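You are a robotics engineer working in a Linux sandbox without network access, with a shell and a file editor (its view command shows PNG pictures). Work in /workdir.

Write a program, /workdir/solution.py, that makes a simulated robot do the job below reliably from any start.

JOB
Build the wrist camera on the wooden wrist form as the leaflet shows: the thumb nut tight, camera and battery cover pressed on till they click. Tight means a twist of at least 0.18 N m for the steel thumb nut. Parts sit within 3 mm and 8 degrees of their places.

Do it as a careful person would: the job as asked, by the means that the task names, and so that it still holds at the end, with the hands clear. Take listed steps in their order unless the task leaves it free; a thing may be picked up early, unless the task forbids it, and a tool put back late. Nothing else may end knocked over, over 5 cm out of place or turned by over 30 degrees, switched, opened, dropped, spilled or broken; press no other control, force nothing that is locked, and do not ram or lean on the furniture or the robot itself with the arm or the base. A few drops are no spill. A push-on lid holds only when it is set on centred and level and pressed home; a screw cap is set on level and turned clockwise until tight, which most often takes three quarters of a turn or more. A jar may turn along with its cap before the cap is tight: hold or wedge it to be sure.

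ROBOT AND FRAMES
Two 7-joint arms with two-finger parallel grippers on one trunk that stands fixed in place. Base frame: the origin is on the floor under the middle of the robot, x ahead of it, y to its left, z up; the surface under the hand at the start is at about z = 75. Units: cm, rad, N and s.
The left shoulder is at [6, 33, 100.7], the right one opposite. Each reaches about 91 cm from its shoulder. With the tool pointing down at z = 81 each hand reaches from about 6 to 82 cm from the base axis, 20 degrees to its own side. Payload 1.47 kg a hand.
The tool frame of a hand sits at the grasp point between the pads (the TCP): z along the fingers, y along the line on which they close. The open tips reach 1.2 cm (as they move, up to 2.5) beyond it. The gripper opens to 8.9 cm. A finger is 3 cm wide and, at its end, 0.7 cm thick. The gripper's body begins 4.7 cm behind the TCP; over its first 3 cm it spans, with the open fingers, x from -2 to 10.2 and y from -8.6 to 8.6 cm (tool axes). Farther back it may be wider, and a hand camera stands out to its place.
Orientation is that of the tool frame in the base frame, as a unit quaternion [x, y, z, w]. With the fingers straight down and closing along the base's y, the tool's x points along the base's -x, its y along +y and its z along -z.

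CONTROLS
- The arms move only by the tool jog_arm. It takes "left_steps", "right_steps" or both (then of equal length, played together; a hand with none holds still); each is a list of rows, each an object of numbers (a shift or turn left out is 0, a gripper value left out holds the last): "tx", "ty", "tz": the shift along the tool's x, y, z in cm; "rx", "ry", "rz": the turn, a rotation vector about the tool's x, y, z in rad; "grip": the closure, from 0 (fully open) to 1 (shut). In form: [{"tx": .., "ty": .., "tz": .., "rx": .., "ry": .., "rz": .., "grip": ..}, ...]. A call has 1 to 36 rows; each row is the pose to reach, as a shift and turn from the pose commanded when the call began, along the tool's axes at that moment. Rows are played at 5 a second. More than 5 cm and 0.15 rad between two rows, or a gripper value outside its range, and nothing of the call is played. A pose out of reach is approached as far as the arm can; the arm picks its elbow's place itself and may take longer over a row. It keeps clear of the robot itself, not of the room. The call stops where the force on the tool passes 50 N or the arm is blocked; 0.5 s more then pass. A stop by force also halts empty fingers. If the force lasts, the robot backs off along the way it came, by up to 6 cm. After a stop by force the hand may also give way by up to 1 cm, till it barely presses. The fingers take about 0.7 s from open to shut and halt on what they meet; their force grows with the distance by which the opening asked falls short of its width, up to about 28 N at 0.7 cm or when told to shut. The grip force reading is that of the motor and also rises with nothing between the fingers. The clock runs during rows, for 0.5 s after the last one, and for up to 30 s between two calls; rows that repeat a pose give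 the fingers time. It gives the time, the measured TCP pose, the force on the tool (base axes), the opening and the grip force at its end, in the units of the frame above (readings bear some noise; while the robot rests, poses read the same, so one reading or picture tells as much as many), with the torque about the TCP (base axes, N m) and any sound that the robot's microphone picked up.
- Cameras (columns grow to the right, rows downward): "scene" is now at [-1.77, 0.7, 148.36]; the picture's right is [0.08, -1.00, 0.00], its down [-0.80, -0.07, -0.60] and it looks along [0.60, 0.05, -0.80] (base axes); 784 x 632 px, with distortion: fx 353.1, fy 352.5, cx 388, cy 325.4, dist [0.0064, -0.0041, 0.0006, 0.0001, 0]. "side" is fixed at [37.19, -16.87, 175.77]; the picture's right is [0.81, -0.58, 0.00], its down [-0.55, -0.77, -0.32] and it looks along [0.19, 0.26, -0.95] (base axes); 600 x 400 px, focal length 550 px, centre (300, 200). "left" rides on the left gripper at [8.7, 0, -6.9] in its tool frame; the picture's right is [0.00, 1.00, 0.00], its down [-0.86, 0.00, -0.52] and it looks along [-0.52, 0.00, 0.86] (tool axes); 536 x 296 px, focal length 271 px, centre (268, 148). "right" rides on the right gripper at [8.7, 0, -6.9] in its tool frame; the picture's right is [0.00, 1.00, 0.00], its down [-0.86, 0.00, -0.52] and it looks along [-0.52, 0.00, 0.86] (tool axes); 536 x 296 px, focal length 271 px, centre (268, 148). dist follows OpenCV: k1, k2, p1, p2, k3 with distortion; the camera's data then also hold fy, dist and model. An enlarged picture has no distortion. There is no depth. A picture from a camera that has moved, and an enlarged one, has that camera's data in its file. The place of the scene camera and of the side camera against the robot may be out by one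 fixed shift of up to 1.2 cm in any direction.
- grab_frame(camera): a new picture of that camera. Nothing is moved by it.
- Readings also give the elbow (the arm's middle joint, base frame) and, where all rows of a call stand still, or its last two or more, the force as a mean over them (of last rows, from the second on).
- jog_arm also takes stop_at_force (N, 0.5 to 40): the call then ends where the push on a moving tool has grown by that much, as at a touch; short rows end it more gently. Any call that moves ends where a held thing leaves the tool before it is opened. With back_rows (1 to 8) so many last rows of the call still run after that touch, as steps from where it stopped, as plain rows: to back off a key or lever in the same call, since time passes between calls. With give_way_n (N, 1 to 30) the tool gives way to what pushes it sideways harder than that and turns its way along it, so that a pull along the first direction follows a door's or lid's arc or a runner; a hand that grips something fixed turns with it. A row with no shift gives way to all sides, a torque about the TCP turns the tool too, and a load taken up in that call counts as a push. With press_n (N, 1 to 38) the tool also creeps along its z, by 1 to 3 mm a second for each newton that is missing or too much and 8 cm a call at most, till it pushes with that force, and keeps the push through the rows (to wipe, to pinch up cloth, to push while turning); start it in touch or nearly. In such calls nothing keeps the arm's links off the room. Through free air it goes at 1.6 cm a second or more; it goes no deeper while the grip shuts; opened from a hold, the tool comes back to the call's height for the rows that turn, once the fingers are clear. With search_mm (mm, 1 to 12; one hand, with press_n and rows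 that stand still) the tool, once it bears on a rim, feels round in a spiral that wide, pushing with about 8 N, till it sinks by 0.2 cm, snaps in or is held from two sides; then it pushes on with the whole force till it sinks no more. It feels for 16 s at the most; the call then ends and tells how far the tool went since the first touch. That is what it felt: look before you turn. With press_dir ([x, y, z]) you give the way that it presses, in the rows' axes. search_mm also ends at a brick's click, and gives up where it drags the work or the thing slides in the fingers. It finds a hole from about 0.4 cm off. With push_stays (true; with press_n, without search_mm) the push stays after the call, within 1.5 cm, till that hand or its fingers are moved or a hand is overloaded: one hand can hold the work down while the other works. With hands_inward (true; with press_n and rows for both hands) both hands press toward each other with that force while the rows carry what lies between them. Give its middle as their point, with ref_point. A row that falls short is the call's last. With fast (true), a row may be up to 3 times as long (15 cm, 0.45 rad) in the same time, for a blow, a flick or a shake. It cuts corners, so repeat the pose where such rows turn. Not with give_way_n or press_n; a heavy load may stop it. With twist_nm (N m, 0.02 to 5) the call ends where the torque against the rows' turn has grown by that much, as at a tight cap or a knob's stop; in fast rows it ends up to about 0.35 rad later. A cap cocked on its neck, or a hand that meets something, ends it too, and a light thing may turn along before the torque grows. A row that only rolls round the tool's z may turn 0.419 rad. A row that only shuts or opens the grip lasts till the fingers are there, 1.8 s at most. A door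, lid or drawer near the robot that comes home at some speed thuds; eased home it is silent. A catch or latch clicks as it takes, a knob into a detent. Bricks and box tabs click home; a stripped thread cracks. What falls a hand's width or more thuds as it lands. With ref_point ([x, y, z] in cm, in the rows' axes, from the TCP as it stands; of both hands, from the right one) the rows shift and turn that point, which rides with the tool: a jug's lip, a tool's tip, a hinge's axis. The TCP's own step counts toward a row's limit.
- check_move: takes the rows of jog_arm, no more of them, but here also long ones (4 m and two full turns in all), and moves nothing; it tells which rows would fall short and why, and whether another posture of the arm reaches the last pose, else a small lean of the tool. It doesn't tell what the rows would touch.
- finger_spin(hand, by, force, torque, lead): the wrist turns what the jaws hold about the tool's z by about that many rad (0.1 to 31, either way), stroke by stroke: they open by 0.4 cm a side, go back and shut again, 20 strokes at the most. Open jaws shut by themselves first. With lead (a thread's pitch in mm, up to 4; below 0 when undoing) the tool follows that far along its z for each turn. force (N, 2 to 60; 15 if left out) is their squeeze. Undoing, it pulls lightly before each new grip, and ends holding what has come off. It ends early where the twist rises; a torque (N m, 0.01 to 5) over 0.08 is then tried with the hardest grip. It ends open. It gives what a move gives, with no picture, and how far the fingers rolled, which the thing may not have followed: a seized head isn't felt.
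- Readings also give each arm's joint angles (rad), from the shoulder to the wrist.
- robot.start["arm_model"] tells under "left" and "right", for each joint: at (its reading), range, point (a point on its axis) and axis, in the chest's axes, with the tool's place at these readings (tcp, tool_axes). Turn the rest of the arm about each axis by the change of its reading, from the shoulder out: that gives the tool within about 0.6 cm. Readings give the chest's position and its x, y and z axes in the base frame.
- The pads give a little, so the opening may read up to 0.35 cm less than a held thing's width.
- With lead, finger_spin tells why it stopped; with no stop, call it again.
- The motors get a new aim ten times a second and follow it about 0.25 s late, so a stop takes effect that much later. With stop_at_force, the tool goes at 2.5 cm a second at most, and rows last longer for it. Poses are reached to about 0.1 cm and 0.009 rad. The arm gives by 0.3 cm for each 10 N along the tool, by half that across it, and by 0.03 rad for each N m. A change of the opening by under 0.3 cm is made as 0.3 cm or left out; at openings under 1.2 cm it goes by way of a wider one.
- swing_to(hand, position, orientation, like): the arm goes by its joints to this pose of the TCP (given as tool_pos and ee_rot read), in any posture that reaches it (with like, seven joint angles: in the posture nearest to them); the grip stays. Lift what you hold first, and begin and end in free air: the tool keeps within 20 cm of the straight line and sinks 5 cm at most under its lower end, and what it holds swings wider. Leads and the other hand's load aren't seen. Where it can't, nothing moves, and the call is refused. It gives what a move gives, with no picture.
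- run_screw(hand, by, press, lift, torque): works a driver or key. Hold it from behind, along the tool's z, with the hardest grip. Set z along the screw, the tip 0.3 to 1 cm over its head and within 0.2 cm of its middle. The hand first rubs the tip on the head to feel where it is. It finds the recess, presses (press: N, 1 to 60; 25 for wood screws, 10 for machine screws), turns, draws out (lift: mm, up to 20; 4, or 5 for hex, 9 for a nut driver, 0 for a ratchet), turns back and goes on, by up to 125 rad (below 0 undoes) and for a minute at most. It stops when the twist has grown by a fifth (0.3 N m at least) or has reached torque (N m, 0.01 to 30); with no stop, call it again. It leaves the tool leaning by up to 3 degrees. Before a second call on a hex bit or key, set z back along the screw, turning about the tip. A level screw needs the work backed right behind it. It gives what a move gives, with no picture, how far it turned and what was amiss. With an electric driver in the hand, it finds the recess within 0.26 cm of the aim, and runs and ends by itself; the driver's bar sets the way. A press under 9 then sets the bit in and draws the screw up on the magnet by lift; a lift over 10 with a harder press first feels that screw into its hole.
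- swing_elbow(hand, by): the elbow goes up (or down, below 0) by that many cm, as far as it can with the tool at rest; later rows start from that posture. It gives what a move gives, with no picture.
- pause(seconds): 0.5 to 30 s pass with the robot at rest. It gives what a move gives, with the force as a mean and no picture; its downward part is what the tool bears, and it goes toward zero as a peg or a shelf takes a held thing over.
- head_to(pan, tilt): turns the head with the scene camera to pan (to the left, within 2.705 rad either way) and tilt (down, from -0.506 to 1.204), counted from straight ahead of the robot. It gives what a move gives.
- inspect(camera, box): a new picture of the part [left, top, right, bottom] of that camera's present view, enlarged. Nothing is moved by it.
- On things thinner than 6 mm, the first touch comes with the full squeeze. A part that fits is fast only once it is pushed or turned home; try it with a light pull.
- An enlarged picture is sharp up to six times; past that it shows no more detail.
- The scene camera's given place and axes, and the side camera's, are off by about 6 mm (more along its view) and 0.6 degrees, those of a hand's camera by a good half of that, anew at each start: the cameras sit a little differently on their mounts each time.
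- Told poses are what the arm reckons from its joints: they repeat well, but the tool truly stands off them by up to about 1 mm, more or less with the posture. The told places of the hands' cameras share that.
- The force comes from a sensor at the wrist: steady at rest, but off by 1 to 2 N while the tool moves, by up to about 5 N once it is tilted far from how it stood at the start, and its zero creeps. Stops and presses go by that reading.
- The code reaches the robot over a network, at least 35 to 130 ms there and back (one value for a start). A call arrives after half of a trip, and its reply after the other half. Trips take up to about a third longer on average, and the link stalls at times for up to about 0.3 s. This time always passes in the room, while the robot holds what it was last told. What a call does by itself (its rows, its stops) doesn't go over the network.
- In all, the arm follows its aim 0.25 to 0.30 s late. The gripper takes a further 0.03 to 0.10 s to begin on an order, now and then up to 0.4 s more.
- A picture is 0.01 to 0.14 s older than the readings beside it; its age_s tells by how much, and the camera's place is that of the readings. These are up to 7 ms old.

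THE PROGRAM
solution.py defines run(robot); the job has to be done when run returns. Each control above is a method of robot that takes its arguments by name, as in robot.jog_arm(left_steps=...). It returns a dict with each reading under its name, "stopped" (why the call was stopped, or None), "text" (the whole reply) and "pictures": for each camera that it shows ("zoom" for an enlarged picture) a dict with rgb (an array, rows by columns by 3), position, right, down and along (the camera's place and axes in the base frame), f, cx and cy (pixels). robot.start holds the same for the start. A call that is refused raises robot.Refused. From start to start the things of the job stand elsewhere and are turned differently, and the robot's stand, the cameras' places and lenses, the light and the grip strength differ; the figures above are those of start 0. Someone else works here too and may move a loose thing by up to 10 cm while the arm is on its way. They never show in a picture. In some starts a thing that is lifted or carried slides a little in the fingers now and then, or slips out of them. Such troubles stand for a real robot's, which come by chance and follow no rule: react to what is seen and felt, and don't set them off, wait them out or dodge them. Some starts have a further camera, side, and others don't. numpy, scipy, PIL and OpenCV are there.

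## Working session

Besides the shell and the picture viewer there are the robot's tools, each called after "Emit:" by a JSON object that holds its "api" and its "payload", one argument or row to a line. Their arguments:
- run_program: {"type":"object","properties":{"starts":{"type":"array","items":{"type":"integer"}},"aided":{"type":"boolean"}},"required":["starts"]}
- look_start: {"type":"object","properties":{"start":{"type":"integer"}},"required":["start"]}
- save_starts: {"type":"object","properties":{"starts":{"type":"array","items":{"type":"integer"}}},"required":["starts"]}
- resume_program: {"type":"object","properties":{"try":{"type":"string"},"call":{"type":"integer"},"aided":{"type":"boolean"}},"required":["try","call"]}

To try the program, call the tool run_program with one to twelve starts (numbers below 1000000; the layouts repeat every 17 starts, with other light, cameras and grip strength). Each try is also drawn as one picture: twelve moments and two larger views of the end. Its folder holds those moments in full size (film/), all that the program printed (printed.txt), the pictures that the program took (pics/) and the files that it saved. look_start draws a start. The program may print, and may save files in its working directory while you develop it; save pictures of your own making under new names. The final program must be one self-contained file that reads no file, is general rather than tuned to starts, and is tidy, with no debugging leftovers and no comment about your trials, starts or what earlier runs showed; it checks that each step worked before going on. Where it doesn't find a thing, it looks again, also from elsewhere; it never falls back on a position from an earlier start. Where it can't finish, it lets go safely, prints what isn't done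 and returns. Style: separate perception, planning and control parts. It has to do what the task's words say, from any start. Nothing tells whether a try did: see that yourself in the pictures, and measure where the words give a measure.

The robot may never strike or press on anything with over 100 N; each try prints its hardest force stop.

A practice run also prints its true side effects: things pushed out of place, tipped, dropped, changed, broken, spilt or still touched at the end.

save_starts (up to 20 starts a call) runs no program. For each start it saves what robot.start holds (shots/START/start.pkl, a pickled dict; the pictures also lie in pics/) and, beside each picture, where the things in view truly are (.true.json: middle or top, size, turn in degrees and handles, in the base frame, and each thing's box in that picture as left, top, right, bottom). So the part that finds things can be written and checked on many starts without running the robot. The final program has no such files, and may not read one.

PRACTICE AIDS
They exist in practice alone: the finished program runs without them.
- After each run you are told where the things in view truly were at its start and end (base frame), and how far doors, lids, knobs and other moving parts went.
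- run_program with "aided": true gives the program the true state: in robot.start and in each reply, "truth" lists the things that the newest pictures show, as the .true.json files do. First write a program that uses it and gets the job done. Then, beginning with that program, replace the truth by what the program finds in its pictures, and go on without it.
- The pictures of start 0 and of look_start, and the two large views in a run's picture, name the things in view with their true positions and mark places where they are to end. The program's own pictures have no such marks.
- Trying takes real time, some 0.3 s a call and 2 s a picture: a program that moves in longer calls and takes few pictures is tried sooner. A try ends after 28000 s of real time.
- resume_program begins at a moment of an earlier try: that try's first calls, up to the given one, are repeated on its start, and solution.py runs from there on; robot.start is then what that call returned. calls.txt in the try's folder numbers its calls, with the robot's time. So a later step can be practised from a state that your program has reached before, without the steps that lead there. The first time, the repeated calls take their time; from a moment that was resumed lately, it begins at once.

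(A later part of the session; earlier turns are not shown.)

```bash
cd /workdir/dev; cat src/40_planning.py
```

```text
# ======================================================================================
# Planning: poses in, choices out. Nothing here moves the robot.
# ======================================================================================

class Setback(Exception):
    """A step did not work; it may be tried again."""


class NoWay(Setback):
    """The arm cannot get to a pose."""


class Kinematics:
    """One arm's joints, from the robot's own arm model."""

    def __init__(self, start, hand):
        model = start["arm_model"][hand]
        chest = frame(nearest_rotation(np.array(start["chest axes"]).T), start["chest position"])
        self.at = np.array(model["at"])
        self.limits = np.array(model["range"])
        self.points = carry(chest, model["point"])
        self.axes = unit(np.array(model["axis"]) @ chest[:3, :3].T)
        self.tool = chest @ frame(nearest_rotation(np.array(model["tool_axes"]).T), model["tcp"])
        self.shoulder = self.points[0]
        self.side = np.sign(self.shoulder[1])
        self.sense = np.sign(self.axes[0, 2])
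        self.strains = {}

    def forward(self, joints):
        """The tool's pose and the Jacobian of its shift and turn."""
        pose, points, axes = np.eye(4), [], []
        turns = Rotation.from_rotvec(self.axes * (joints - self.at)[:, None]).as_matrix()
        for point, axis, turn in zip(self.points, self.axes, turns):
            points.append(carry(pose, point))
            axes.append(pose[:3, :3] @ axis)
            pose = pose @ frame(turn, point - turn @ point)
        pose = pose @ self.tool
        return pose, np.c_[np.cross(axes, pose[:3, 3] - points), axes].T

    def bearing(self, position):
        return np.arctan2(position[1] - self.shoulder[1], position[0] - self.shoulder[0])

    def roll(self, pose):
        """About the angle of the last joint with the tool pointing down."""
        return wrap(np.pi + self.sense * (self.bearing(pose[:3, 3]) - tool_heading(pose)))

    def turn_between(self, start, end):
        """The tool's turn about the vertical from one pose to the other, the way that the wrist can go."""
        swing = self.bearing(end[:3, 3]) - self.bearing(start[:3, 3])
        return swing - self.sense * (self.roll(end) - self.roll(start))

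    def posture(self, pose):
        """Joint angles with the elbow up that reach the pose, or None."""
        joints = np.array([self.sense * self.bearing(pose[:3, 3]), 0.4, 0.0, 1.6, 0.0, 1.1, self.roll(pose)])
        free = [0, 1, 3, 4, 5, 6]
        scale = np.array([1, 1, 1, 30, 30, 30])
        for _ in range(20):
            reached, jacobian = self.forward(joints)
            turn = Rotation.from_matrix(pose[:3, :3] @ reached[:3, :3].T).as_rotvec()
            error = np.r_[pose[:3, 3] - reached[:3, 3], turn] * scale
            if np.linalg.norm(error) < 0.02:
                return joints
            rows = jacobian[:, free] * scale[:, None]
            step = np.linalg.solve(rows.T @ rows + 0.3 * np.eye(6), rows.T @ error)
            joints[free] += step * min(1.0, 0.5 / np.abs(step).max())
        return None

    def strain(self, pose):
        """How awkward the pose is for the arm: 0 when it is easy, infinite when it is out of reach."""
        key = np.round(pose[:3] * (50, 50, 50, 2)).astype(int).tobytes()
        if key not in self.strains:
            joints, across = self.posture(pose), -self.side * pose[1, 3]
            self.strains[key] = np.inf
            if joints is not None and across < 22:
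                room = np.minimum(joints - self.limits[:, 0], self.limits[:, 1] - joints)
                if joints[3] > 0.62 and room.min() > 0.12:
                    self.strains[key] = (4 * max(0, 1.0 - joints[3]) + 2 * max(0, 0.6 - room.min())
                                         + 0.04 * max(0, across))
        return self.strains[key]

    def reaches(self, pose):
        return self.strain(pose) < np.inf

    def drawn_in(self, pose, least=0.0):
        """The pose, moved toward the shoulder by at least so much and as far as needed to reach it."""
        inward = unit((self.shoulder - pose[:3, 3]) * (1, 1, 0))
        poses = [shift(*inward * distance) @ pose for distance in np.arange(least, least + 14, 1.5)]
        return next((pose for pose in poses if self.reaches(pose)), poses[0])


def between(start, end, turn, length=4.5, angle=0.13):
    """Evenly spaced poses along the straight way to the end; the tool turns by about `turn` about the vertical."""
    rest = Rotation.from_matrix(end[:3, :3] @ (upright(0, 0, 0, turn) @ start)[:3, :3].T).as_rotvec()
    run = end[:3, 3] - start[:3, 3]
    count = int(np.ceil(max(1, np.linalg.norm(run) / length, (abs(turn) + np.linalg.norm(rest)) / angle)))
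    return [frame((twist(np.r_[0, 0, 0, rest * share]) @ upright(0, 0, 0, turn * share) @ start)[:3, :3],
                  start[:3, 3] + run * share) for share in np.arange(1, count + 1) / count]


def sits_at(part, pose, place, distance):
    """Whether the part's middle is within the distance of where it would be at the place, and it is turned alike."""
    place = part.like(place, pose)
    return (np.linalg.norm(carry(pose, part.shape.middle) - carry(place, part.shape.middle)) < distance
            and apart(pose, place)[1] < 0.12)


class Scene:
    """Where the things are known to be, and where those that are missing were last."""

    def __init__(self):
        self.poses = {}
        self.last_places = {}
        self.fitted = []
        self.table = TableMap()

    def take(self, part):
        if part in self.fitted:
            self.fitted.remove(part)
        self.last_places[part] = carry(self.poses.pop(part), part.shape.middle)

    def put(self, part, pose):
        """Note where a part was found, which may be on its seat."""
        self.poses[part] = pose
        if part.base in self.assembly():
            seat = part.like(self.seat(part), pose)
            raised = shift(z=np.clip(pose[2, 3] - seat[2, 3] - 0.15, 0, part.rest)) @ seat
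            if sits_at(part, pose, raised, 0.4):
                self.poses[part] = raised
                self.fitted.append(part)

    def others(self, *things):
        return [(thing.shape, pose) for thing, pose in self.poses.items() if thing not in things]

    def assembly(self):
        return {thing: self.poses[thing] for thing in (FORM, *self.fitted)}

    def seat(self, part):
        return self.poses[part.base] @ part.seat

    def outlying(self, points):
        """Whether any of the points is low above the table far to the side, where other work may stand."""
        return np.any((np.abs(points[:, 1] - self.poses[FORM][1, 3]) > 34) & (points[:, 2] < TABLE + 11))

    def clearance(self, points, *ignored):
        gaps = [self.table.leaflet_gap(points).min()]
        for shape, pose in self.others(*ignored):
            local = carry(inverse(pose), points)
            near = (np.abs(local - shape.middle) < shape.size / 2 + 3).all(1)
            if near.any():
                gaps.append(shape.gap(local[near]).min())
        return min(gaps)


@dataclass
class Transfer:
    """A hand takes the part with the tool at `grasp` (in the part's frame) and brings it to `target`:
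    its seat, or else a free place on the table from which it can be taken better."""
    part: Thing
    hand: str
    grip: Grip
    grasp: np.ndarray
    target: np.ndarray
    onto_seat: bool

    def headroom(self, pose):
        """How far the open fingers must come up to be clear above the part in this pose."""
        fingers = carry(pose @ self.grasp, hand_points(self.grip.opening))
        return carry(pose, self.part.shape.corners)[:, 2].max() - fingers[:, 2].min() + 0.8


def cheapest_first(options):
    return sorted(options, key=lambda option: option[0])


def lean_cost(lean):
    return 6 * abs(lean) + 2 * lean ** 2


def off_table(grip, tool):
    """Whether the finger tips stay just clear of the table, and the rest of the hand well clear."""
    points = hand_points(grip.width)
    return np.all(points @ tool[2, :3] + tool[2, 3] > TABLE + np.where(points[:, 2] < -4, 0.8, 0.13))


def grasps(part, pose, leans):
    """Ways to take the part as it lies: their cost, the grip and the tool's pose in the part's frame.
    The pads may take it less deeply or near their edge, where the table leaves no more room."""
    options = []
    for (rank, grip), lean, edge, short in product(enumerate(part.grips), leans, (0, -0.9, 0.9), (0, 0.35, 0.7)):
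        hold = leaning(lean) @ shift(edge, 0, grip.depth - short - tip_depth(grip.width))
        for closing in np.array(grip.axes) @ pose[:3, :3].T:
            if abs(closing[2]) < 0.65 and short < grip.depth + 0.15:
                down = unit(closing[2] * closing - UP)
                tool = frame(np.c_[np.cross(closing, down), closing, down], carry(pose, grip.point)) @ hold
                if off_table(grip, tool):
                    cost = 0.4 * rank + lean_cost(lean) + 3 * abs(closing[2]) + 1.5 * abs(edge) + 4 * short
                    options.append((cost, grip, inverse(pose) @ tool))
    return cheapest_first(options)


def releases(part, grip, grasp, turns):
    """Ways to leave the held part on the table so many quarter turns from upright: their cost, the lie,
    and how the part is turned as it is let go, which may be a little short of the lie."""
    for lie in part.lies:
        x, y, z = lie.down @ grasp[:3, :3]
        if lie.turns == turns and lie.falls is not None and abs(y) < 0.05:
            lean = np.arctan2(-x, z)
            for short in np.sign(lean) * lie.falls * np.array([0, 0.5, 1] if abs(lean) > 0.51 else [0]):
                turned = turned_down(lie.down) @ grasp @ leaning(-short) @ inverse(grasp)
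                if -0.51 < lean - short < 1.4 and off_table(grip, part.grounded(turned, np.zeros(2)) @ grasp):
                    yield lean_cost(lean - short) + 14 * abs(short), lie, turned


class Planner:
    LEANS = (0.0, 0.17, -0.17, 0.34, -0.34, 0.5, -0.5, 0.75, 1.0, 1.2)
    LIFT = 4.0

    def __init__(self, scene, kinematics):
        self.scene, self.kinematics = scene, kinematics
        self.tried = []

    def effort(self, hand, part, grip, pose, grasp, lift=LIFT):
        """The cost of having the open fingers round the part in this pose, and of coming from `lift` above."""
        tool, fingers = pose @ grasp, hand_points(grip.opening)
        points = carry(shift(z=0.3) @ tool, fingers)
        gap = self.scene.clearance(points, part)
        if gap < 0.25 or self.scene.outlying(points[fingers[:, 2] < -10]) or not self.kinematics[hand].reaches(tool):
            return np.inf
        on_the_way = np.concatenate([points + way_out(tool) * height for height in (1, 2.5, 4)])
        closing = np.r_[on_the_way, carry(tool, fingers), carry(tool, hand_points(grip.width + 0.4))]
        if part.shape.gap(carry(inverse(pose), closing)).min() < 0.08 or self.scene.clearance(on_the_way, part) < 0.25:
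            return np.inf
        strain = max(self.kinematics[hand].strain(shift(z=height) @ tool) for height in (0, lift))
        unknown = np.sum(self.scene.table.cluttered(points) & (fingers[:, 2] < -4.5))
        against_light = max(0.0, abs(tool_heading(tool)) - 2.0)
        failures = sum(np.all(apart(tool, other) < (1.5, 0.3)) for other in self.tried)
        return strain + 2 * max(0.0, 1.2 - gap) + 0.1 * unknown + 0.3 * against_light + 3 * failures

    def to_seat(self, part, pose, leans):
        """The cheapest transfer straight from the pose to the seat, after its cost."""
        count = round(FULL_TURN / part.period) if part.period else len(ANY_WAY)
        seats = [self.scene.seat(part) @ upright(0, 0, 0, index * FULL_TURN / count) for index in range(count)]
        best = np.inf, None
        for (cost, grip, grasp), hand in product(grasps(part, pose, leans), HANDS):
            if grip.for_fitting and cost < best[0]:
                cost += self.effort(hand, part, grip, pose, grasp)
                for seat in seats if cost < best[0] else ():
                    total = cost + self.effort(hand, part, grip, seat, grasp, part.entry + 0.8)
                    if total < best[0]:
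                        best = total, Transfer(part, hand, grip, grasp, seat, True)
        return best

    def free_places(self, part, near):
        """A few bare places on the table in front of the robot, well apart, the nearest first."""
        room, places = max(part.shape.size) / 2 + 2.5, []
        for place in sorted(lattice(range(36, 64, 3), range(-24, 25, 3)), key=lambda place: np.hypot(*place - near[:2])):
            points = np.r_[circle((*place, TABLE + 0.5), room, 24), circle((*place, TABLE + 0.5), room / 2, 12)]
            if (all(np.hypot(*place - other) > 8 for other in places) and self.scene.table.is_bare(place, room)
                    and self.scene.clearance(points, part) > 1.0):
                places.append(place)
        return places[:6]

    def to_table(self, part, near, holds, turns, onward=None):
        """The cheapest transfer, after its cost, that leaves the part on a free place so many quarter turns from
        upright. `holds` yields the cost, the hand, the grip and the grasp, `onward` the cost of going on from a pose."""
        places, later, best = self.free_places(part, near), {}, (np.inf, None)
        options = cheapest_first((cost + more, hold, release) for cost, *hold in holds
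                                 for more, *release in releases(part, *hold[1:], turns))
        for cost, (hand, grip, grasp), (lie, turned) in options:
            for (rank, place), yaw in product(enumerate(places), ANY_WAY):
                if cost + 0.3 * rank + 1.5 > best[0]:
                    break
                target = part.grounded(upright(0, 0, 0, yaw) @ turned, place)
                total = cost + 0.3 * rank + self.effort(hand, part, grip, target, grasp)
                if onward and total + 1.0 < best[0] and (lie, rank, yaw) not in later:
                    later[lie, rank, yaw] = onward(part.grounded(upright(0, 0, 0, yaw) @ turned_down(lie.down), place))
                total += later.get((lie, rank, yaw), np.inf) if onward else 0.0
                if total < best[0]:
                    best = total, Transfer(part, hand, grip, grasp, target, False)
        return best

    def relay(self, part, pose, turns, onward=None):
        """The cheapest transfer from the pose to the table, after its cost; see `to_table`."""
        useful = [option for option in grasps(part, pose, self.LEANS) if any(releases(part, *option[1:], turns))]
        holds = ((cost + self.effort(hand, part, grip, pose, grasp), hand, grip, grasp)
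                 for (cost, grip, grasp), hand in product(useful, HANDS))
        return self.to_table(part, pose[:3, 3], islice((hold for hold in holds if hold[0] < np.inf), 40), turns, onward)

    def toward_seat(self, part, pose):
        """The next transfer of a part that stands upright. It goes onto its seat with an upright tool if it can."""
        for leans in (self.LEANS[:1], self.LEANS[:1 if part is NUT else 5]):
            cost, direct = self.to_seat(part, pose, leans)
            if cost < 2.5:
                return direct
            detour_cost, detour = self.relay(part, pose, 0, lambda there: self.to_seat(part, there, leans)[0])
            if direct or detour:
                return direct if cost < detour_cost + 1.5 else detour
        return None

    def toward_upright(self, part, pose):
        """The next transfer of a part that has fallen over or lies on other things: one that leaves it more nearly
        upright on the table, or else one after which that can be done."""
        lie = part.lie_in(pose)
        options = [(cost + 12 * turns, transfer) for turns in range(lie.turns if lie else 3)
                   for cost, transfer in [self.relay(part, pose, turns)] if transfer]
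        if options or not lie:
            return cheapest_first(options)[0][1] if options else None
        return self.relay(part, pose, lie.turns, lambda there: 0.1 * self.relay(part, there, lie.turns - 1)[0])[1]

    def on_seat(self, part, pose):
        """A transfer that takes hold of a part that is already on its seat."""
        options = [(cost + self.effort(hand, part, grip, pose, grasp), Transfer(part, hand, grip, grasp, pose, True))
                   for (cost, grip, grasp), hand in product(grasps(part, pose, self.LEANS[:1]), HANDS) if grip.for_fitting]
        cost, transfer = cheapest_first(options)[0]
        return transfer if cost < np.inf else None

    def transfer(self, part):
        pose = self.scene.poses[part]
        plan = self.on_seat if part in self.scene.fitted else self.toward_seat if part.stands(pose) else self.toward_upright
        transfer = plan(part, pose)
        if transfer is None:
            self.scene.take(part)
            raise Setback(f"no hand can take the {part.name} where it lies")
        return transfer

    def put_aside(self, transfer):
        """The transfer, changed so that it ends on a free place of the table."""
        part, holds = transfer.part, [(0.0, transfer.hand, transfer.grip, transfer.grasp)]
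        cost, aside = cheapest_first(self.to_table(part, self.scene.last_places[part], holds, turns) for turns in range(3))[0]
        if aside is None:
            raise Setback(f"there is no free place for the {part.name}")
        return aside

    def clear_height(self, points):
        """How far the points must rise to be clear of the table and of all known things."""
        return next((height for height in np.arange(2, 12, 0.5) if self.scene.clearance(points + height * UP) > 0.8), 2.0)

    def stroke(self, hand, grip, angle):
        """The tool's pose on the seated nut from which it can best turn clockwise by the angle."""
        seat, options = self.scene.seat(NUT), []
        height = grip.point[2] - grip.depth + tip_depth(grip.width)
        for yaw in ANY_WAY:
            holds = [downward(0, 0, height, yaw - turn) for turn in np.linspace(0, angle, 7)]
            if abs(self.kinematics[hand].turn_between(seat @ holds[0], seat @ holds[-1]) + angle) < 0.1:
                options.append((sum(self.effort(hand, NUT, grip, seat, hold, NUT.entry) for hold in holds), seat @ holds[0]))
        cost, start = cheapest_first(options)[0]
        if cost == np.inf:
            raise Setback("the hand has no room to turn the nut")
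        return start

    def low_way(self, hand, start, end, points):
        """As much of the way to the end as the points (in the tool frame) can go without rising: over bare table."""
        kinematics = self.kinematics[hand]
        swing = kinematics.bearing(end[:3, 3]) - kinematics.bearing(start[:3, 3])
        roll = kinematics.turn_between(start, end) - swing
        rolled = turned_about(start, start[:3, 3], roll * UP)
        level = turned_about(shift(*(end - start)[:2, 3]) @ rolled, end[:3, 3], swing * UP)

        def clear(pose):
            there = carry(pose, points)
            return self.scene.clearance(there) > 1.5 and not self.scene.table.cluttered(there).any() and kinematics.reaches(pose)

        return list(takewhile(clear, between(start, rolled, roll) + between(rolled, level, swing, 2.0)))

    def route(self, hand, start, end, points, length):
        """Poses from start to end that keep the points (in the tool frame) clear: up, across and down.
        The tool leans strongly only above the two ends."""
        kinematics, routes = self.kinematics[hand], []

        def eased(pose):
            return downward(*pose[:3, 3], tool_heading(pose)) if pose[2, 2] > -np.cos(0.55) else pose

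        def gap(pose):
            there = carry(pose, points)
            near_an_end = min(apart(pose, other) @ (1, 10) for other in (start, end))
            return min(self.scene.clearance(there), there[:, 2].min() - TABLE) + max(0.0, 1.5 - near_an_end / 2)

        hanging = max(pose[2, 3] - carry(pose, points)[:, 2].min() for pose in (start, end, eased(start), eased(end)))
        for higher, inward in sorted(product((0, 2.5, 5, 8, 12), (0, 6, 14)), key=lambda way: 1.5 * way[0] + way[1]):
            height = TABLE + 5.0 + hanging + higher
            up, over = (kinematics.drawn_in(shift(z=max(0.0, height - pose[2, 3])) @ pose, inward) for pose in (start, end))
            stops = [start, up, eased(up), eased(over), over, end]
            legs = [(a, b, kinematics.turn_between(a, b)) for a, b in zip(stops, stops[1:]) if not np.allclose(a, b)]
            routes.append((min((gap(pose) for leg in legs for pose in between(*leg, 1.5, 0.2)), default=np.inf), legs))
            if routes[-1][0] > 1.2:
                break
        widest = max(clearance for clearance, _ in routes)
        if widest < 0.2:
            raise NoWay("there is no clear way for the hand")
        legs = next(legs for clearance, legs in routes if clearance >= 0.9 * widest or clearance > 1.2)
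        return [pose for leg in legs for pose in between(*leg, length)]

    def aloft(self, hand, pose):
        """A pose of the upright tool high above the table and well short of the leaflets, near the given one."""
        kinematics = self.kinematics[hand]
        high = downward(*pose[:2, 3], max(pose[2, 3], TABLE + 27), tool_heading(pose))
        return kinematics.drawn_in(high, max(0.0, np.linalg.norm((high[:3, 3] - kinematics.shoulder)[:2]) - 56))

    def viewpoints(self, hand, point, ring):
        """Tool poses all round the point from which the hand's camera has it well in view. The ring gives
        their turns, their heights and how slantingly they look."""
        kinematics, poses = self.kinematics[hand], []
        for roll, height, slant in ring:
            yaw = kinematics.bearing(point) + kinematics.side * roll
            pose = downward(*point[:2], TABLE + height, yaw) @ shift(x=(height + 4) * slant - CAMERA_MOUNT[0, 3])
            pose = kinematics.drawn_in(pose)
            if kinematics.reaches(pose) and self.scene.clearance(carry(pose, hand_points(OPENING))) > 2:
                poses.append(pose)
        return poses

    def nearest_hand(self, point):
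        return min(HANDS, key=lambda hand: np.linalg.norm((point - self.kinematics[hand].shoulder)[:2]))
```

```bash
cd /workdir/dev; cat src/60_job.py
```

```text
# ======================================================================================
# The job
# ======================================================================================

STATIONS = [(hand, downward(*place)) for hand, *place in (
    ("left", 58, 17, 105, 0.25), ("left", 33, 17, 108, 0.1), ("right", 58, -17, 105, -0.25),
    ("right", 33, -17, 108, -0.1), ("right", 48, -4, 104, -1.2), ("right", 52, -28, 103, 1.4),
    ("left", 48, 4, 104, 1.2), ("left", 52, 28, 103, -1.4), ("left", 58, 0, 101, 2.8),
    ("left", 24, 12, 108, 0.0), ("right", 24, -12, 108, 0.0))]
CLOSE_RING = ((0.8, 22, 0.25), (2.0, 15, 0.4), (3.3, 20, 0.2), (4.6, 15, 0.4), (5.4, 21, 0.3))
WIDE_RING = ((0.7, 25, 0.35), (2.0, 21, 0.5), (3.2, 24, 0.4), (4.4, 21, 0.55), (5.5, 25, 0.4))
RING_TURNS = (0.0, 0.35, -0.35, 0.15)
NUDGES = ((0, 0, 0), (0, 0, 0), (0, 0, 0.035), (0, 0, -0.035), (0.1, 0, 0), (-0.1, 0, 0), (0, 0.1, 0), (0, -0.1, 0))
STROKE = 2.4
TIGHT = 0.28


class Job:
    def __init__(self, robot):
        self.arms = {hand: Arm(robot, hand) for hand in HANDS}
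        self.scene = Scene()
        self.planner = Planner(self.scene, {hand: arm.kinematics for hand, arm in self.arms.items()})
        self.done, self.fastened = [], []
        self.vain_searches = 0

    # ---- getting about ----

    def travel(self, arm, target, opening=None):
        arm.follow(self.planner.route(arm.hand, arm.pose, target, arm.outline(), 3.0 if arm.load else 4.5), opening)

    def convey(self, arm, target):
        """Take the held part to a pose, just above the table for as long as the way is free."""
        arm.follow(self.planner.low_way(arm.hand, arm.pose, target @ inverse(arm.load_pose), arm.outline()))
        self.check_load(arm)
        self.travel(arm, arm.kinematics.drawn_in(target @ inverse(arm.load_pose)))
        self.check_load(arm)

    def fly(self, arm, target):
        """Take the hand straight up and then by the joints to a pose aloft; where one way fails, the other is tried."""
        high = self.planner.aloft(arm.hand, arm.pose)
        if np.linalg.norm(high[:3, 3] - arm.pose[:3, 3]) > 2:
            try:
                self.travel(arm, high)
            except NoWay:
                arm.swing(high)
        try:
            arm.swing(target)
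        except NoWay:
            self.travel(arm, target)

    def park(self, *arms):
        for arm in arms:
            if not arm.parked:
                side = arm.kinematics.side
                self.fly(arm, downward(30, 38 * side, TABLE + 30, 1.3 * side))
                arm.parked = True

    def send(self, arm, target, opening):
        """Take the empty hand to any pose, with the other one out of its way."""
        self.park(*(other for other in self.arms.values() if other is not arm))
        self.fly(arm, self.planner.aloft(arm.hand, target))
        self.travel(arm, target, opening)

    def tour(self, hand, poses):
        """Take the open hand to those of the poses that it can get to; yields its arm at each."""
        go = self.send
        for pose in poses:
            try:
                go(self.arms[hand], pose, OPENING)
            except NoWay:
                go = self.send
            else:
                go = self.travel
                yield self.arms[hand]

    def tour_round(self, place):
        hand, turn = self.planner.nearest_hand(place), RING_TURNS[self.vain_searches]
        return self.tour(hand, self.planner.viewpoints(hand, place, np.add(WIDE_RING, (turn, 0, 0))))

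    def visit(self, stations):
        for hand, pose in stations:
            yield from self.tour(hand, [self.arms[hand].kinematics.drawn_in(pose)])

    # ---- finding things ----

    def sight(self, arm, wanted, sightings):
        """Add what the hand's camera shows of the wanted things to the sightings."""
        scene, view = self.scene, arm.look()
        scene.table.add(view)
        middle = scene.poses[FORM][:2, 3] if FORM in scene.poses else view.tool[:2, 3]
        groups = scene.table.candidates(view, [thing for thing in wanted if thing not in assign(sightings, 0.72)])
        for group in sorted(groups, key=lambda group: np.linalg.norm(group[0][1] - middle)):
            sure = assign(sightings, 0.72)
            known, place = {**scene.poses, **sure}, np.r_[group[0][1], TABLE + 2]
            group = [(thing, spot) for thing, spot in group if thing not in sure]
            if not group or any(np.linalg.norm(carry(pose, thing.spot[:3])[:2] - place[:2]) < 2.5
                                for thing, pose in known.items()):
                continue
            close = arm.zoom(place[None], max(thing.shape.radius for thing, _ in group) + 2)
            others = [(thing.shape, pose) for thing, pose in known.items()]
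            for thing, spot in group:
                rating, pose = recognise(thing, spot, close, 0.8 * thing.spot[3] + 0.5, others)
                if pose is not None:
                    pose, settled = right_way_round(thing, pose, [close], others, thing.twins if thing is BODY else ())
                    sightings.append((rating if settled else min(rating, 0.55), thing, pose))

    def search(self, wanted, at_least):
        """Look from one station after another till the wanted things are found standing on the table."""
        sightings = []
        for count, arm in enumerate(self.visit(STATIONS), 1):
            self.sight(arm, wanted, sightings)
            if count >= at_least and len(assign(sightings, 0.72 if count < 2 else 0.62)) == len(wanted):
                break
        self.scene.poses.update(assign(sightings, CONVINCING))

    def examine(self, part, place):
        """The best fit of the part near the place, as seen from all round."""
        views = [arm.zoom(place[None], 1.25 * part.shape.radius + 1.2) for arm in self.tour_round(place)]
        views = [view for view in views if view.shows(place[None])[0]]
        return pin_down(part, place, views, self.scene.poses) if len(views) > 1 else Fit(None, 0.0, 0.0)

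    def fits_of(self, part):
        """Fits of the part wherever it seems to be: round its last place first, then all over the table."""
        scene, views, tried = self.scene, [], []
        rounds = [self.tour_round(scene.last_places[part])] if part in scene.last_places else []
        for arms in rounds + [self.visit(STATIONS[:4]), self.visit(STATIONS[4:])]:
            for arm in arms:
                views.append(arm.look())
                scene.table.add(views[-1])
            places = stray_places(part, views, scene.poses, scene.table)
            for place in islice((place for place in places if all(np.linalg.norm(place - old) > 2.5 for old in tried)), 3):
                tried.append(place)
                yield self.examine(part, place)

    def find(self, part):
        """Look for a part that may lie anywhere and in any way."""
        best = Fit(None, 0.0, 0.0)
        for fit in self.fits_of(part):
            best = max(best, fit, key=lambda fit: fit.support)
            if best.support > 0.64:
                break
        if best.support < 0.55:
            self.vain_searches += 1
            raise Setback(f"the {part.name} is nowhere to be seen")
        self.vain_searches = 0
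        self.scene.put(part, best.pose)

    def learn_table(self, arm):
        """Let the hand's camera learn how it shows the table's colour."""
        self.send(arm, downward(42, 15 * arm.kinematics.side, TABLE + 30, 0), OPENING)
        arm.camera.learn_table(arm.look())

    def calibrate_camera(self, arm):
        """Let the hand's camera learn from the wrist form how it sits on its mount."""
        if FORM not in self.scene.poses:
            self.search([FORM], 1)
        if FORM not in self.scene.poses:
            raise Setback("the wrist form is nowhere to be seen")
        form = self.scene.poses[FORM]
        poses = self.planner.viewpoints(arm.hand, carry(form, FORM.spot[:3]), CLOSE_RING)
        views = [arm.look_at(FORM, form, 2.0) for arm in self.tour(arm.hand, poses)]
        fit = calibrate(arm.camera, FORM, form, views)
        if fit.support < 0.55:
            arm.camera.correction = np.eye(4)
            self.scene.take(FORM)
            raise Setback("the wrist form does not look as expected")
        arm.camera.calibrated = True
        self.scene.poses[FORM] = fit.pose

    def measure(self, views):
        """Note where this hand sees the form and the parts on it, and see that the last loose one is still there."""
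        assembly = self.scene.assembly()
        fits = fit_assembly(assembly, views, self.scene.others(*assembly))
        if fits[FORM].support < 0.35:
            raise Setback("the work on the form does not look as expected")
        self.scene.poses.update({thing: fit.pose for thing, fit in fits.items()})
        last = list(fits)[-1]
        if last is not FORM and last not in self.fastened and fits[last].seen > 0.3 and fits[last].support < 0.3:
            self.lose(last, "is not on its seat")

    def lose(self, part, why):
        self.scene.take(part)
        if part in self.done:
            self.done.remove(part)
        raise Setback(f"the {part.name} {why}")

    def locate(self, arm, part):
        """Look closely at a part that is about to be taken, and note its pose."""
        scene = self.scene
        expected, others = scene.poses[part], scene.others(part)
        view = arm.look_at(part, expected, 2.0)
        if part in scene.fitted:
            return self.measure([view])
        fit = fit_pose(part.shape, expected, [view], others, NEARLY_AS_IT_LIES if part.lie_in(expected) else NEARLY_SO)
        rated = [(fit.support, part.settled(fit.pose))]
        if part.stands(expected):
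            rated.append(recognise(part, carry(expected, part.spot[:3]), view, 1.5, others))
        rating, pose = max(rated, key=lambda entry: entry[0])
        if rating < (CONVINCING if part.stands(expected) else 0.4):
            self.lose(part, "no longer lies where it did")
        if part.stands(expected):
            pose = part.like(pose, expected)
            if part is BODY:
                pose = min(pose, pose @ BODY.twins[0], key=lambda twin: apart(twin, expected)[1])
                pose = right_way_round(part, pose, [view], others, BODY.twins)[0]
        scene.poses[part] = pose
        if np.any(apart(pose, expected) > (0.8, 0.15)):
            raise Setback(f"the {part.name} has moved")

    # ---- taking and leaving a part ----

    def grasp(self, arm, transfer):
        part, grip, scene = transfer.part, transfer.grip, self.scene

        def tool(height):
            pose = scene.poses[part] @ transfer.grasp
            return shift(*way_out(pose) * height) @ pose

        headroom = transfer.headroom(scene.poses[part])
        self.planner.tried.append(tool(0))
        self.send(arm, arm.kinematics.drawn_in(tool(headroom) @ shift(z=-4)), grip.opening)
        self.locate(arm, part)
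        arm.move(arm.kinematics.drawn_in(tool(headroom)))
        self.locate(arm, part)
        arm.transfer = transfer
        if arm.lower(tool(0), 0.25, 6, way_out(tool(0))) and arm.pose[2, 3] > tool(0.25)[2, 3]:
            raise Setback(f"the fingers met something on their way to the {part.name}")
        arm.open_to(0.0)
        view = arm.look_at(part, scene.poses[part])
        fit = fit_pose(part.shape, scene.poses[part], [view], scene.others(part))
        if abs(arm.opening - grip.width + 0.1) > 0.35 or transfer.onto_seat and fit.support < 0.4:
            raise Setback(f"the fingers did not close on the {part.name}")
        self.planner.tried.pop()
        if fit.support > 0.4:
            scene.poses[part] = fit.pose

    def lift(self, arm):
        part, scene = arm.transfer.part, self.scene
        pose = scene.poses[part]
        arm.look()
        arm.load, arm.load_pose = part, inverse(arm.pose) @ pose
        scene.take(part)
        if part.lie_in(pose):
            scene.table.mark(scene.last_places[part], np.hypot(*part.shape.size[:2]) / 2 + 1.5, bare=True)
        self.raise_load(arm)

    def raise_load(self, arm):
        height = self.planner.clear_height(carry(arm.pose @ arm.load_pose, arm.load.shape.points))
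        arm.move(arm.kinematics.drawn_in(shift(z=height) @ arm.pose), 0.5)

    def check_load(self, arm):
        """Note how the part sits in the fingers now."""
        view = arm.look_at(arm.load, arm.pose @ arm.load_pose, 1.2)
        fit = fit_held(arm.load.shape, view.tool @ arm.load_pose, view)
        arm.load_pose = inverse(view.tool) @ fit.pose

    def rest_load(self, arm):
        self.scene.poses[arm.load] = arm.pose @ arm.load_pose
        arm.load = None

    def withdraw(self, arm):
        """Open the fingers and take them up off the part."""
        transfer, arm.transfer = arm.transfer, None
        arm.open_to(transfer.grip.opening)
        arm.rise(transfer.headroom(arm.pose @ inverse(transfer.grasp)) + 0.2, 0.7)

    def set_down(self, arm, transfer):
        part, scene = transfer.part, self.scene
        self.planner.tried.append(transfer.target @ transfer.grasp)
        self.convey(arm, shift(z=2.0) @ transfer.target)
        arm.lower(shift(z=-0.8) @ transfer.target @ inverse(arm.load_pose), 0.15, 4)
        self.check_load(arm)
        pose = arm.pose @ arm.load_pose
        if part.bottom(pose) > TABLE + 0.7:
            scene.table.mark(carry(pose, part.shape.middle), 3.0, bare=False)
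            raise Setback(f"the place chosen for the {part.name} is not free")
        self.planner.tried.pop()
        self.rest_load(arm)
        self.withdraw(arm)
        scene.poses[part] = part.settled(pose)
        if not part.lie_in(pose):
            scene.take(part)

    # ---- fitting a part ----

    def survey(self, arm, transfer):
        """Look at the seat with the hand that will bring the part, turned as it will be then."""
        part, base = transfer.part, transfer.part.base
        above = shift(z=part.entry + 2.5) @ transfer.target @ transfer.grasp
        poses = [arm.kinematics.drawn_in(above @ shift(y=y)) for y in (-5.0, 0.0, 5.0)]
        poses = [pose for pose in poses if self.scene.clearance(carry(pose, hand_points(OPENING))) > 1.0]
        self.measure([arm.look_at(base, self.scene.poses[base], 1.5) for arm in self.tour(arm.hand, poses)])

    def insert(self, arm, transfer):
        """Bring the held part onto its seat."""
        part, scene = transfer.part, self.scene
        seat = part.like(scene.seat(part), transfer.target)

        def tool(height, x=0.0, y=0.0, yaw=0.0):
            return seat @ upright(x, y, height, yaw) @ inverse(arm.load_pose)

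        self.convey(arm, shift(z=part.entry + 1.4) @ seat)
        arm.lower(tool(part.entry + 0.7), 0.2, 5)
        self.check_load(arm)
        for nudge in NUDGES:
            arm.lower(tool(-0.3, *nudge), 0.12, 5)
            self.check_load(arm)
            if arm.pose[2, 3] < tool(part.rest + 0.2)[2, 3]:
                self.rest_load(arm)
                scene.fitted.append(part)
                return
            arm.rise(0.6, 0.3)
            self.check_load(arm)
        raise Setback(f"the {part.name} will not go down onto its seat")

    def screw_down(self, arm):
        """Turn the nut down the stud, stroke by stroke, till it is tight."""
        scene, grip = self.scene, arm.transfer.grip
        start, seat = self.planner.stroke(arm.hand, grip, STROKE), scene.seat(NUT)

        def tool(turn):
            height = scene.poses[NUT][2, 3] - seat[2, 3] - THREAD_LEAD * turn
            return shift(z=max(0.0, height)) @ start @ upright(0, 0, 0, turn)

        def take_new_grip():
            arm.open_to(grip.opening)
            arm.move(frame(downward(0, 0, 0, tool_heading(arm.pose))[:3, :3], tool(0)[:3, 3]))
            arm.roll(tool(0))
            idle = arm.twist
            arm.open_to(0.0)
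            if abs(arm.opening - grip.width) > 0.3:
                self.lose(NUT, "is not on the stud")
            return idle

        for _ in range(24):
            take_new_grip()
            snug = arm.roll(tool(STROKE), twist_nm=0.08)
            turned = wrap(tool_heading(start) - tool_heading(arm.pose))
            scene.poses[NUT] = shift(z=-THREAD_LEAD * turned) @ scene.poses[NUT]
            if snug and scene.poses[NUT][2, 3] < seat[2, 3] + 0.25:
                idle = take_new_grip()
                if arm.wring(0.05, 40, idle + TIGHT):
                    # The turning has dragged the parts round within their play; a light twist sets them straight.
                    arm.wring(-0.015, 8, idle - 0.06)
                    return
                if arm.spin_tight(TIGHT):
                    return
        self.lose(NUT, "does not get tight")

    def press_home(self, arm):
        def clicked():
            return any(arm.clicked for arm in self.arms.values())

        for force in (25, 34):
            if not clicked():
                arm.press(force)
        if not clicked():
            self.lift(arm)
            raise Setback(f"the {arm.load.name} did not click")

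    def inspect(self, arm, transfer):
        """Look at the part from two sides to see that it sits on its seat."""
        part, scene, views = transfer.part, self.scene, []
        scene.poses[part] = scene.seat(part)
        for y in both(4.0):
            pose = shift(z=part.shape.size[2] + 2.5) @ transfer.target @ transfer.grasp @ shift(y=y)
            self.travel(arm, arm.kinematics.drawn_in(pose), OPENING)
            views.append(arm.look_at(part, scene.poses[part], 1.5))
        self.measure(views)
        fit = fit_pose(part.shape, scene.poses[part], views, scene.others(part), ANYHOW)
        if fit.support < 0.4 or not sits_at(part, fit.pose, scene.seat(part), 0.3):
            self.lose(part, "does not sit on its seat")

    def advance(self, part):
        """Make the next transfer of the part; if that brings it onto its seat, fasten it there."""
        scene = self.scene
        if part not in scene.poses:
            self.find(part)
        transfer = self.planner.transfer(part)
        arm = self.arms[transfer.hand]
        if not transfer.onto_seat:
            self.grasp(arm, transfer)
            self.lift(arm)
            return self.set_down(arm, transfer)
        if part in scene.fitted:
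            self.grasp(arm, transfer)
        else:
            self.survey(arm, transfer)
            self.grasp(arm, transfer)
            self.fastened = [other for other in self.fastened if other is not part]
            for each in self.arms.values():
                each.clicked = False
            self.lift(arm)
            self.insert(arm, transfer)
        if part.rest and part not in self.fastened:
            (self.screw_down if part is NUT else self.press_home)(arm)
            self.fastened.append(part)
        self.withdraw(arm)
        self.inspect(arm, transfer)
        self.done.append(part)

    # ---- the whole ----

    def let_go(self, arm):
        """After a setback, put down what the hand holds and take it clear."""
        if arm.load:
            try:
                self.raise_load(arm)
                self.set_down(arm, self.planner.put_aside(arm.transfer))
            except NoWay:
                self.fly(arm, self.planner.aloft(arm.hand, arm.pose))
                raise
        elif arm.transfer:
            part = arm.transfer.part
            if part not in self.scene.poses:
                self.scene.last_places[part] = arm.pose[:3, 3]
            self.withdraw(arm)

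    def attempt(self, step, *arguments):
        """Free the hands and take the step; tells whether that went without a setback."""
        try:
            for arm in self.arms.values():
                self.let_go(arm)
            step(*arguments)
        except Setback as setback:
            print(f"Setback: {setback}.")
            return False
        return True

    def persist(self, step, *arguments):
        return any(self.attempt(step, *arguments) for _ in range(4))

    def prepare(self):
        """Get to know both cameras and the table; tells whether that worked."""
        steps = [(self.park, *self.arms.values()), *product((self.learn_table, self.calibrate_camera), self.arms.values()),
                 (self.search, PARTS, 4)]
        return all(self.persist(*step) for step in steps)

    def build(self):
        """Fit the parts in the leaflet's order, till all are on or one has had too many tries."""
        tries = dict.fromkeys(PARTS, 20)
        while len(self.done) < len(PARTS) and self.vain_searches < len(RING_TURNS):
            part = PARTS[len(self.done)]
            if not tries[part]:
                break
            tries[part] -= 1
            self.attempt(self.advance, part)


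def run(robot):
    job = Job(robot)
    if job.prepare():
        job.build()
    job.persist(job.park, *job.arms.values())
    missing = [part.name for part in PARTS if part not in job.done]
    print("Not fitted: " + ", ".join(missing) + "." if missing else "The wrist camera is built.")
```

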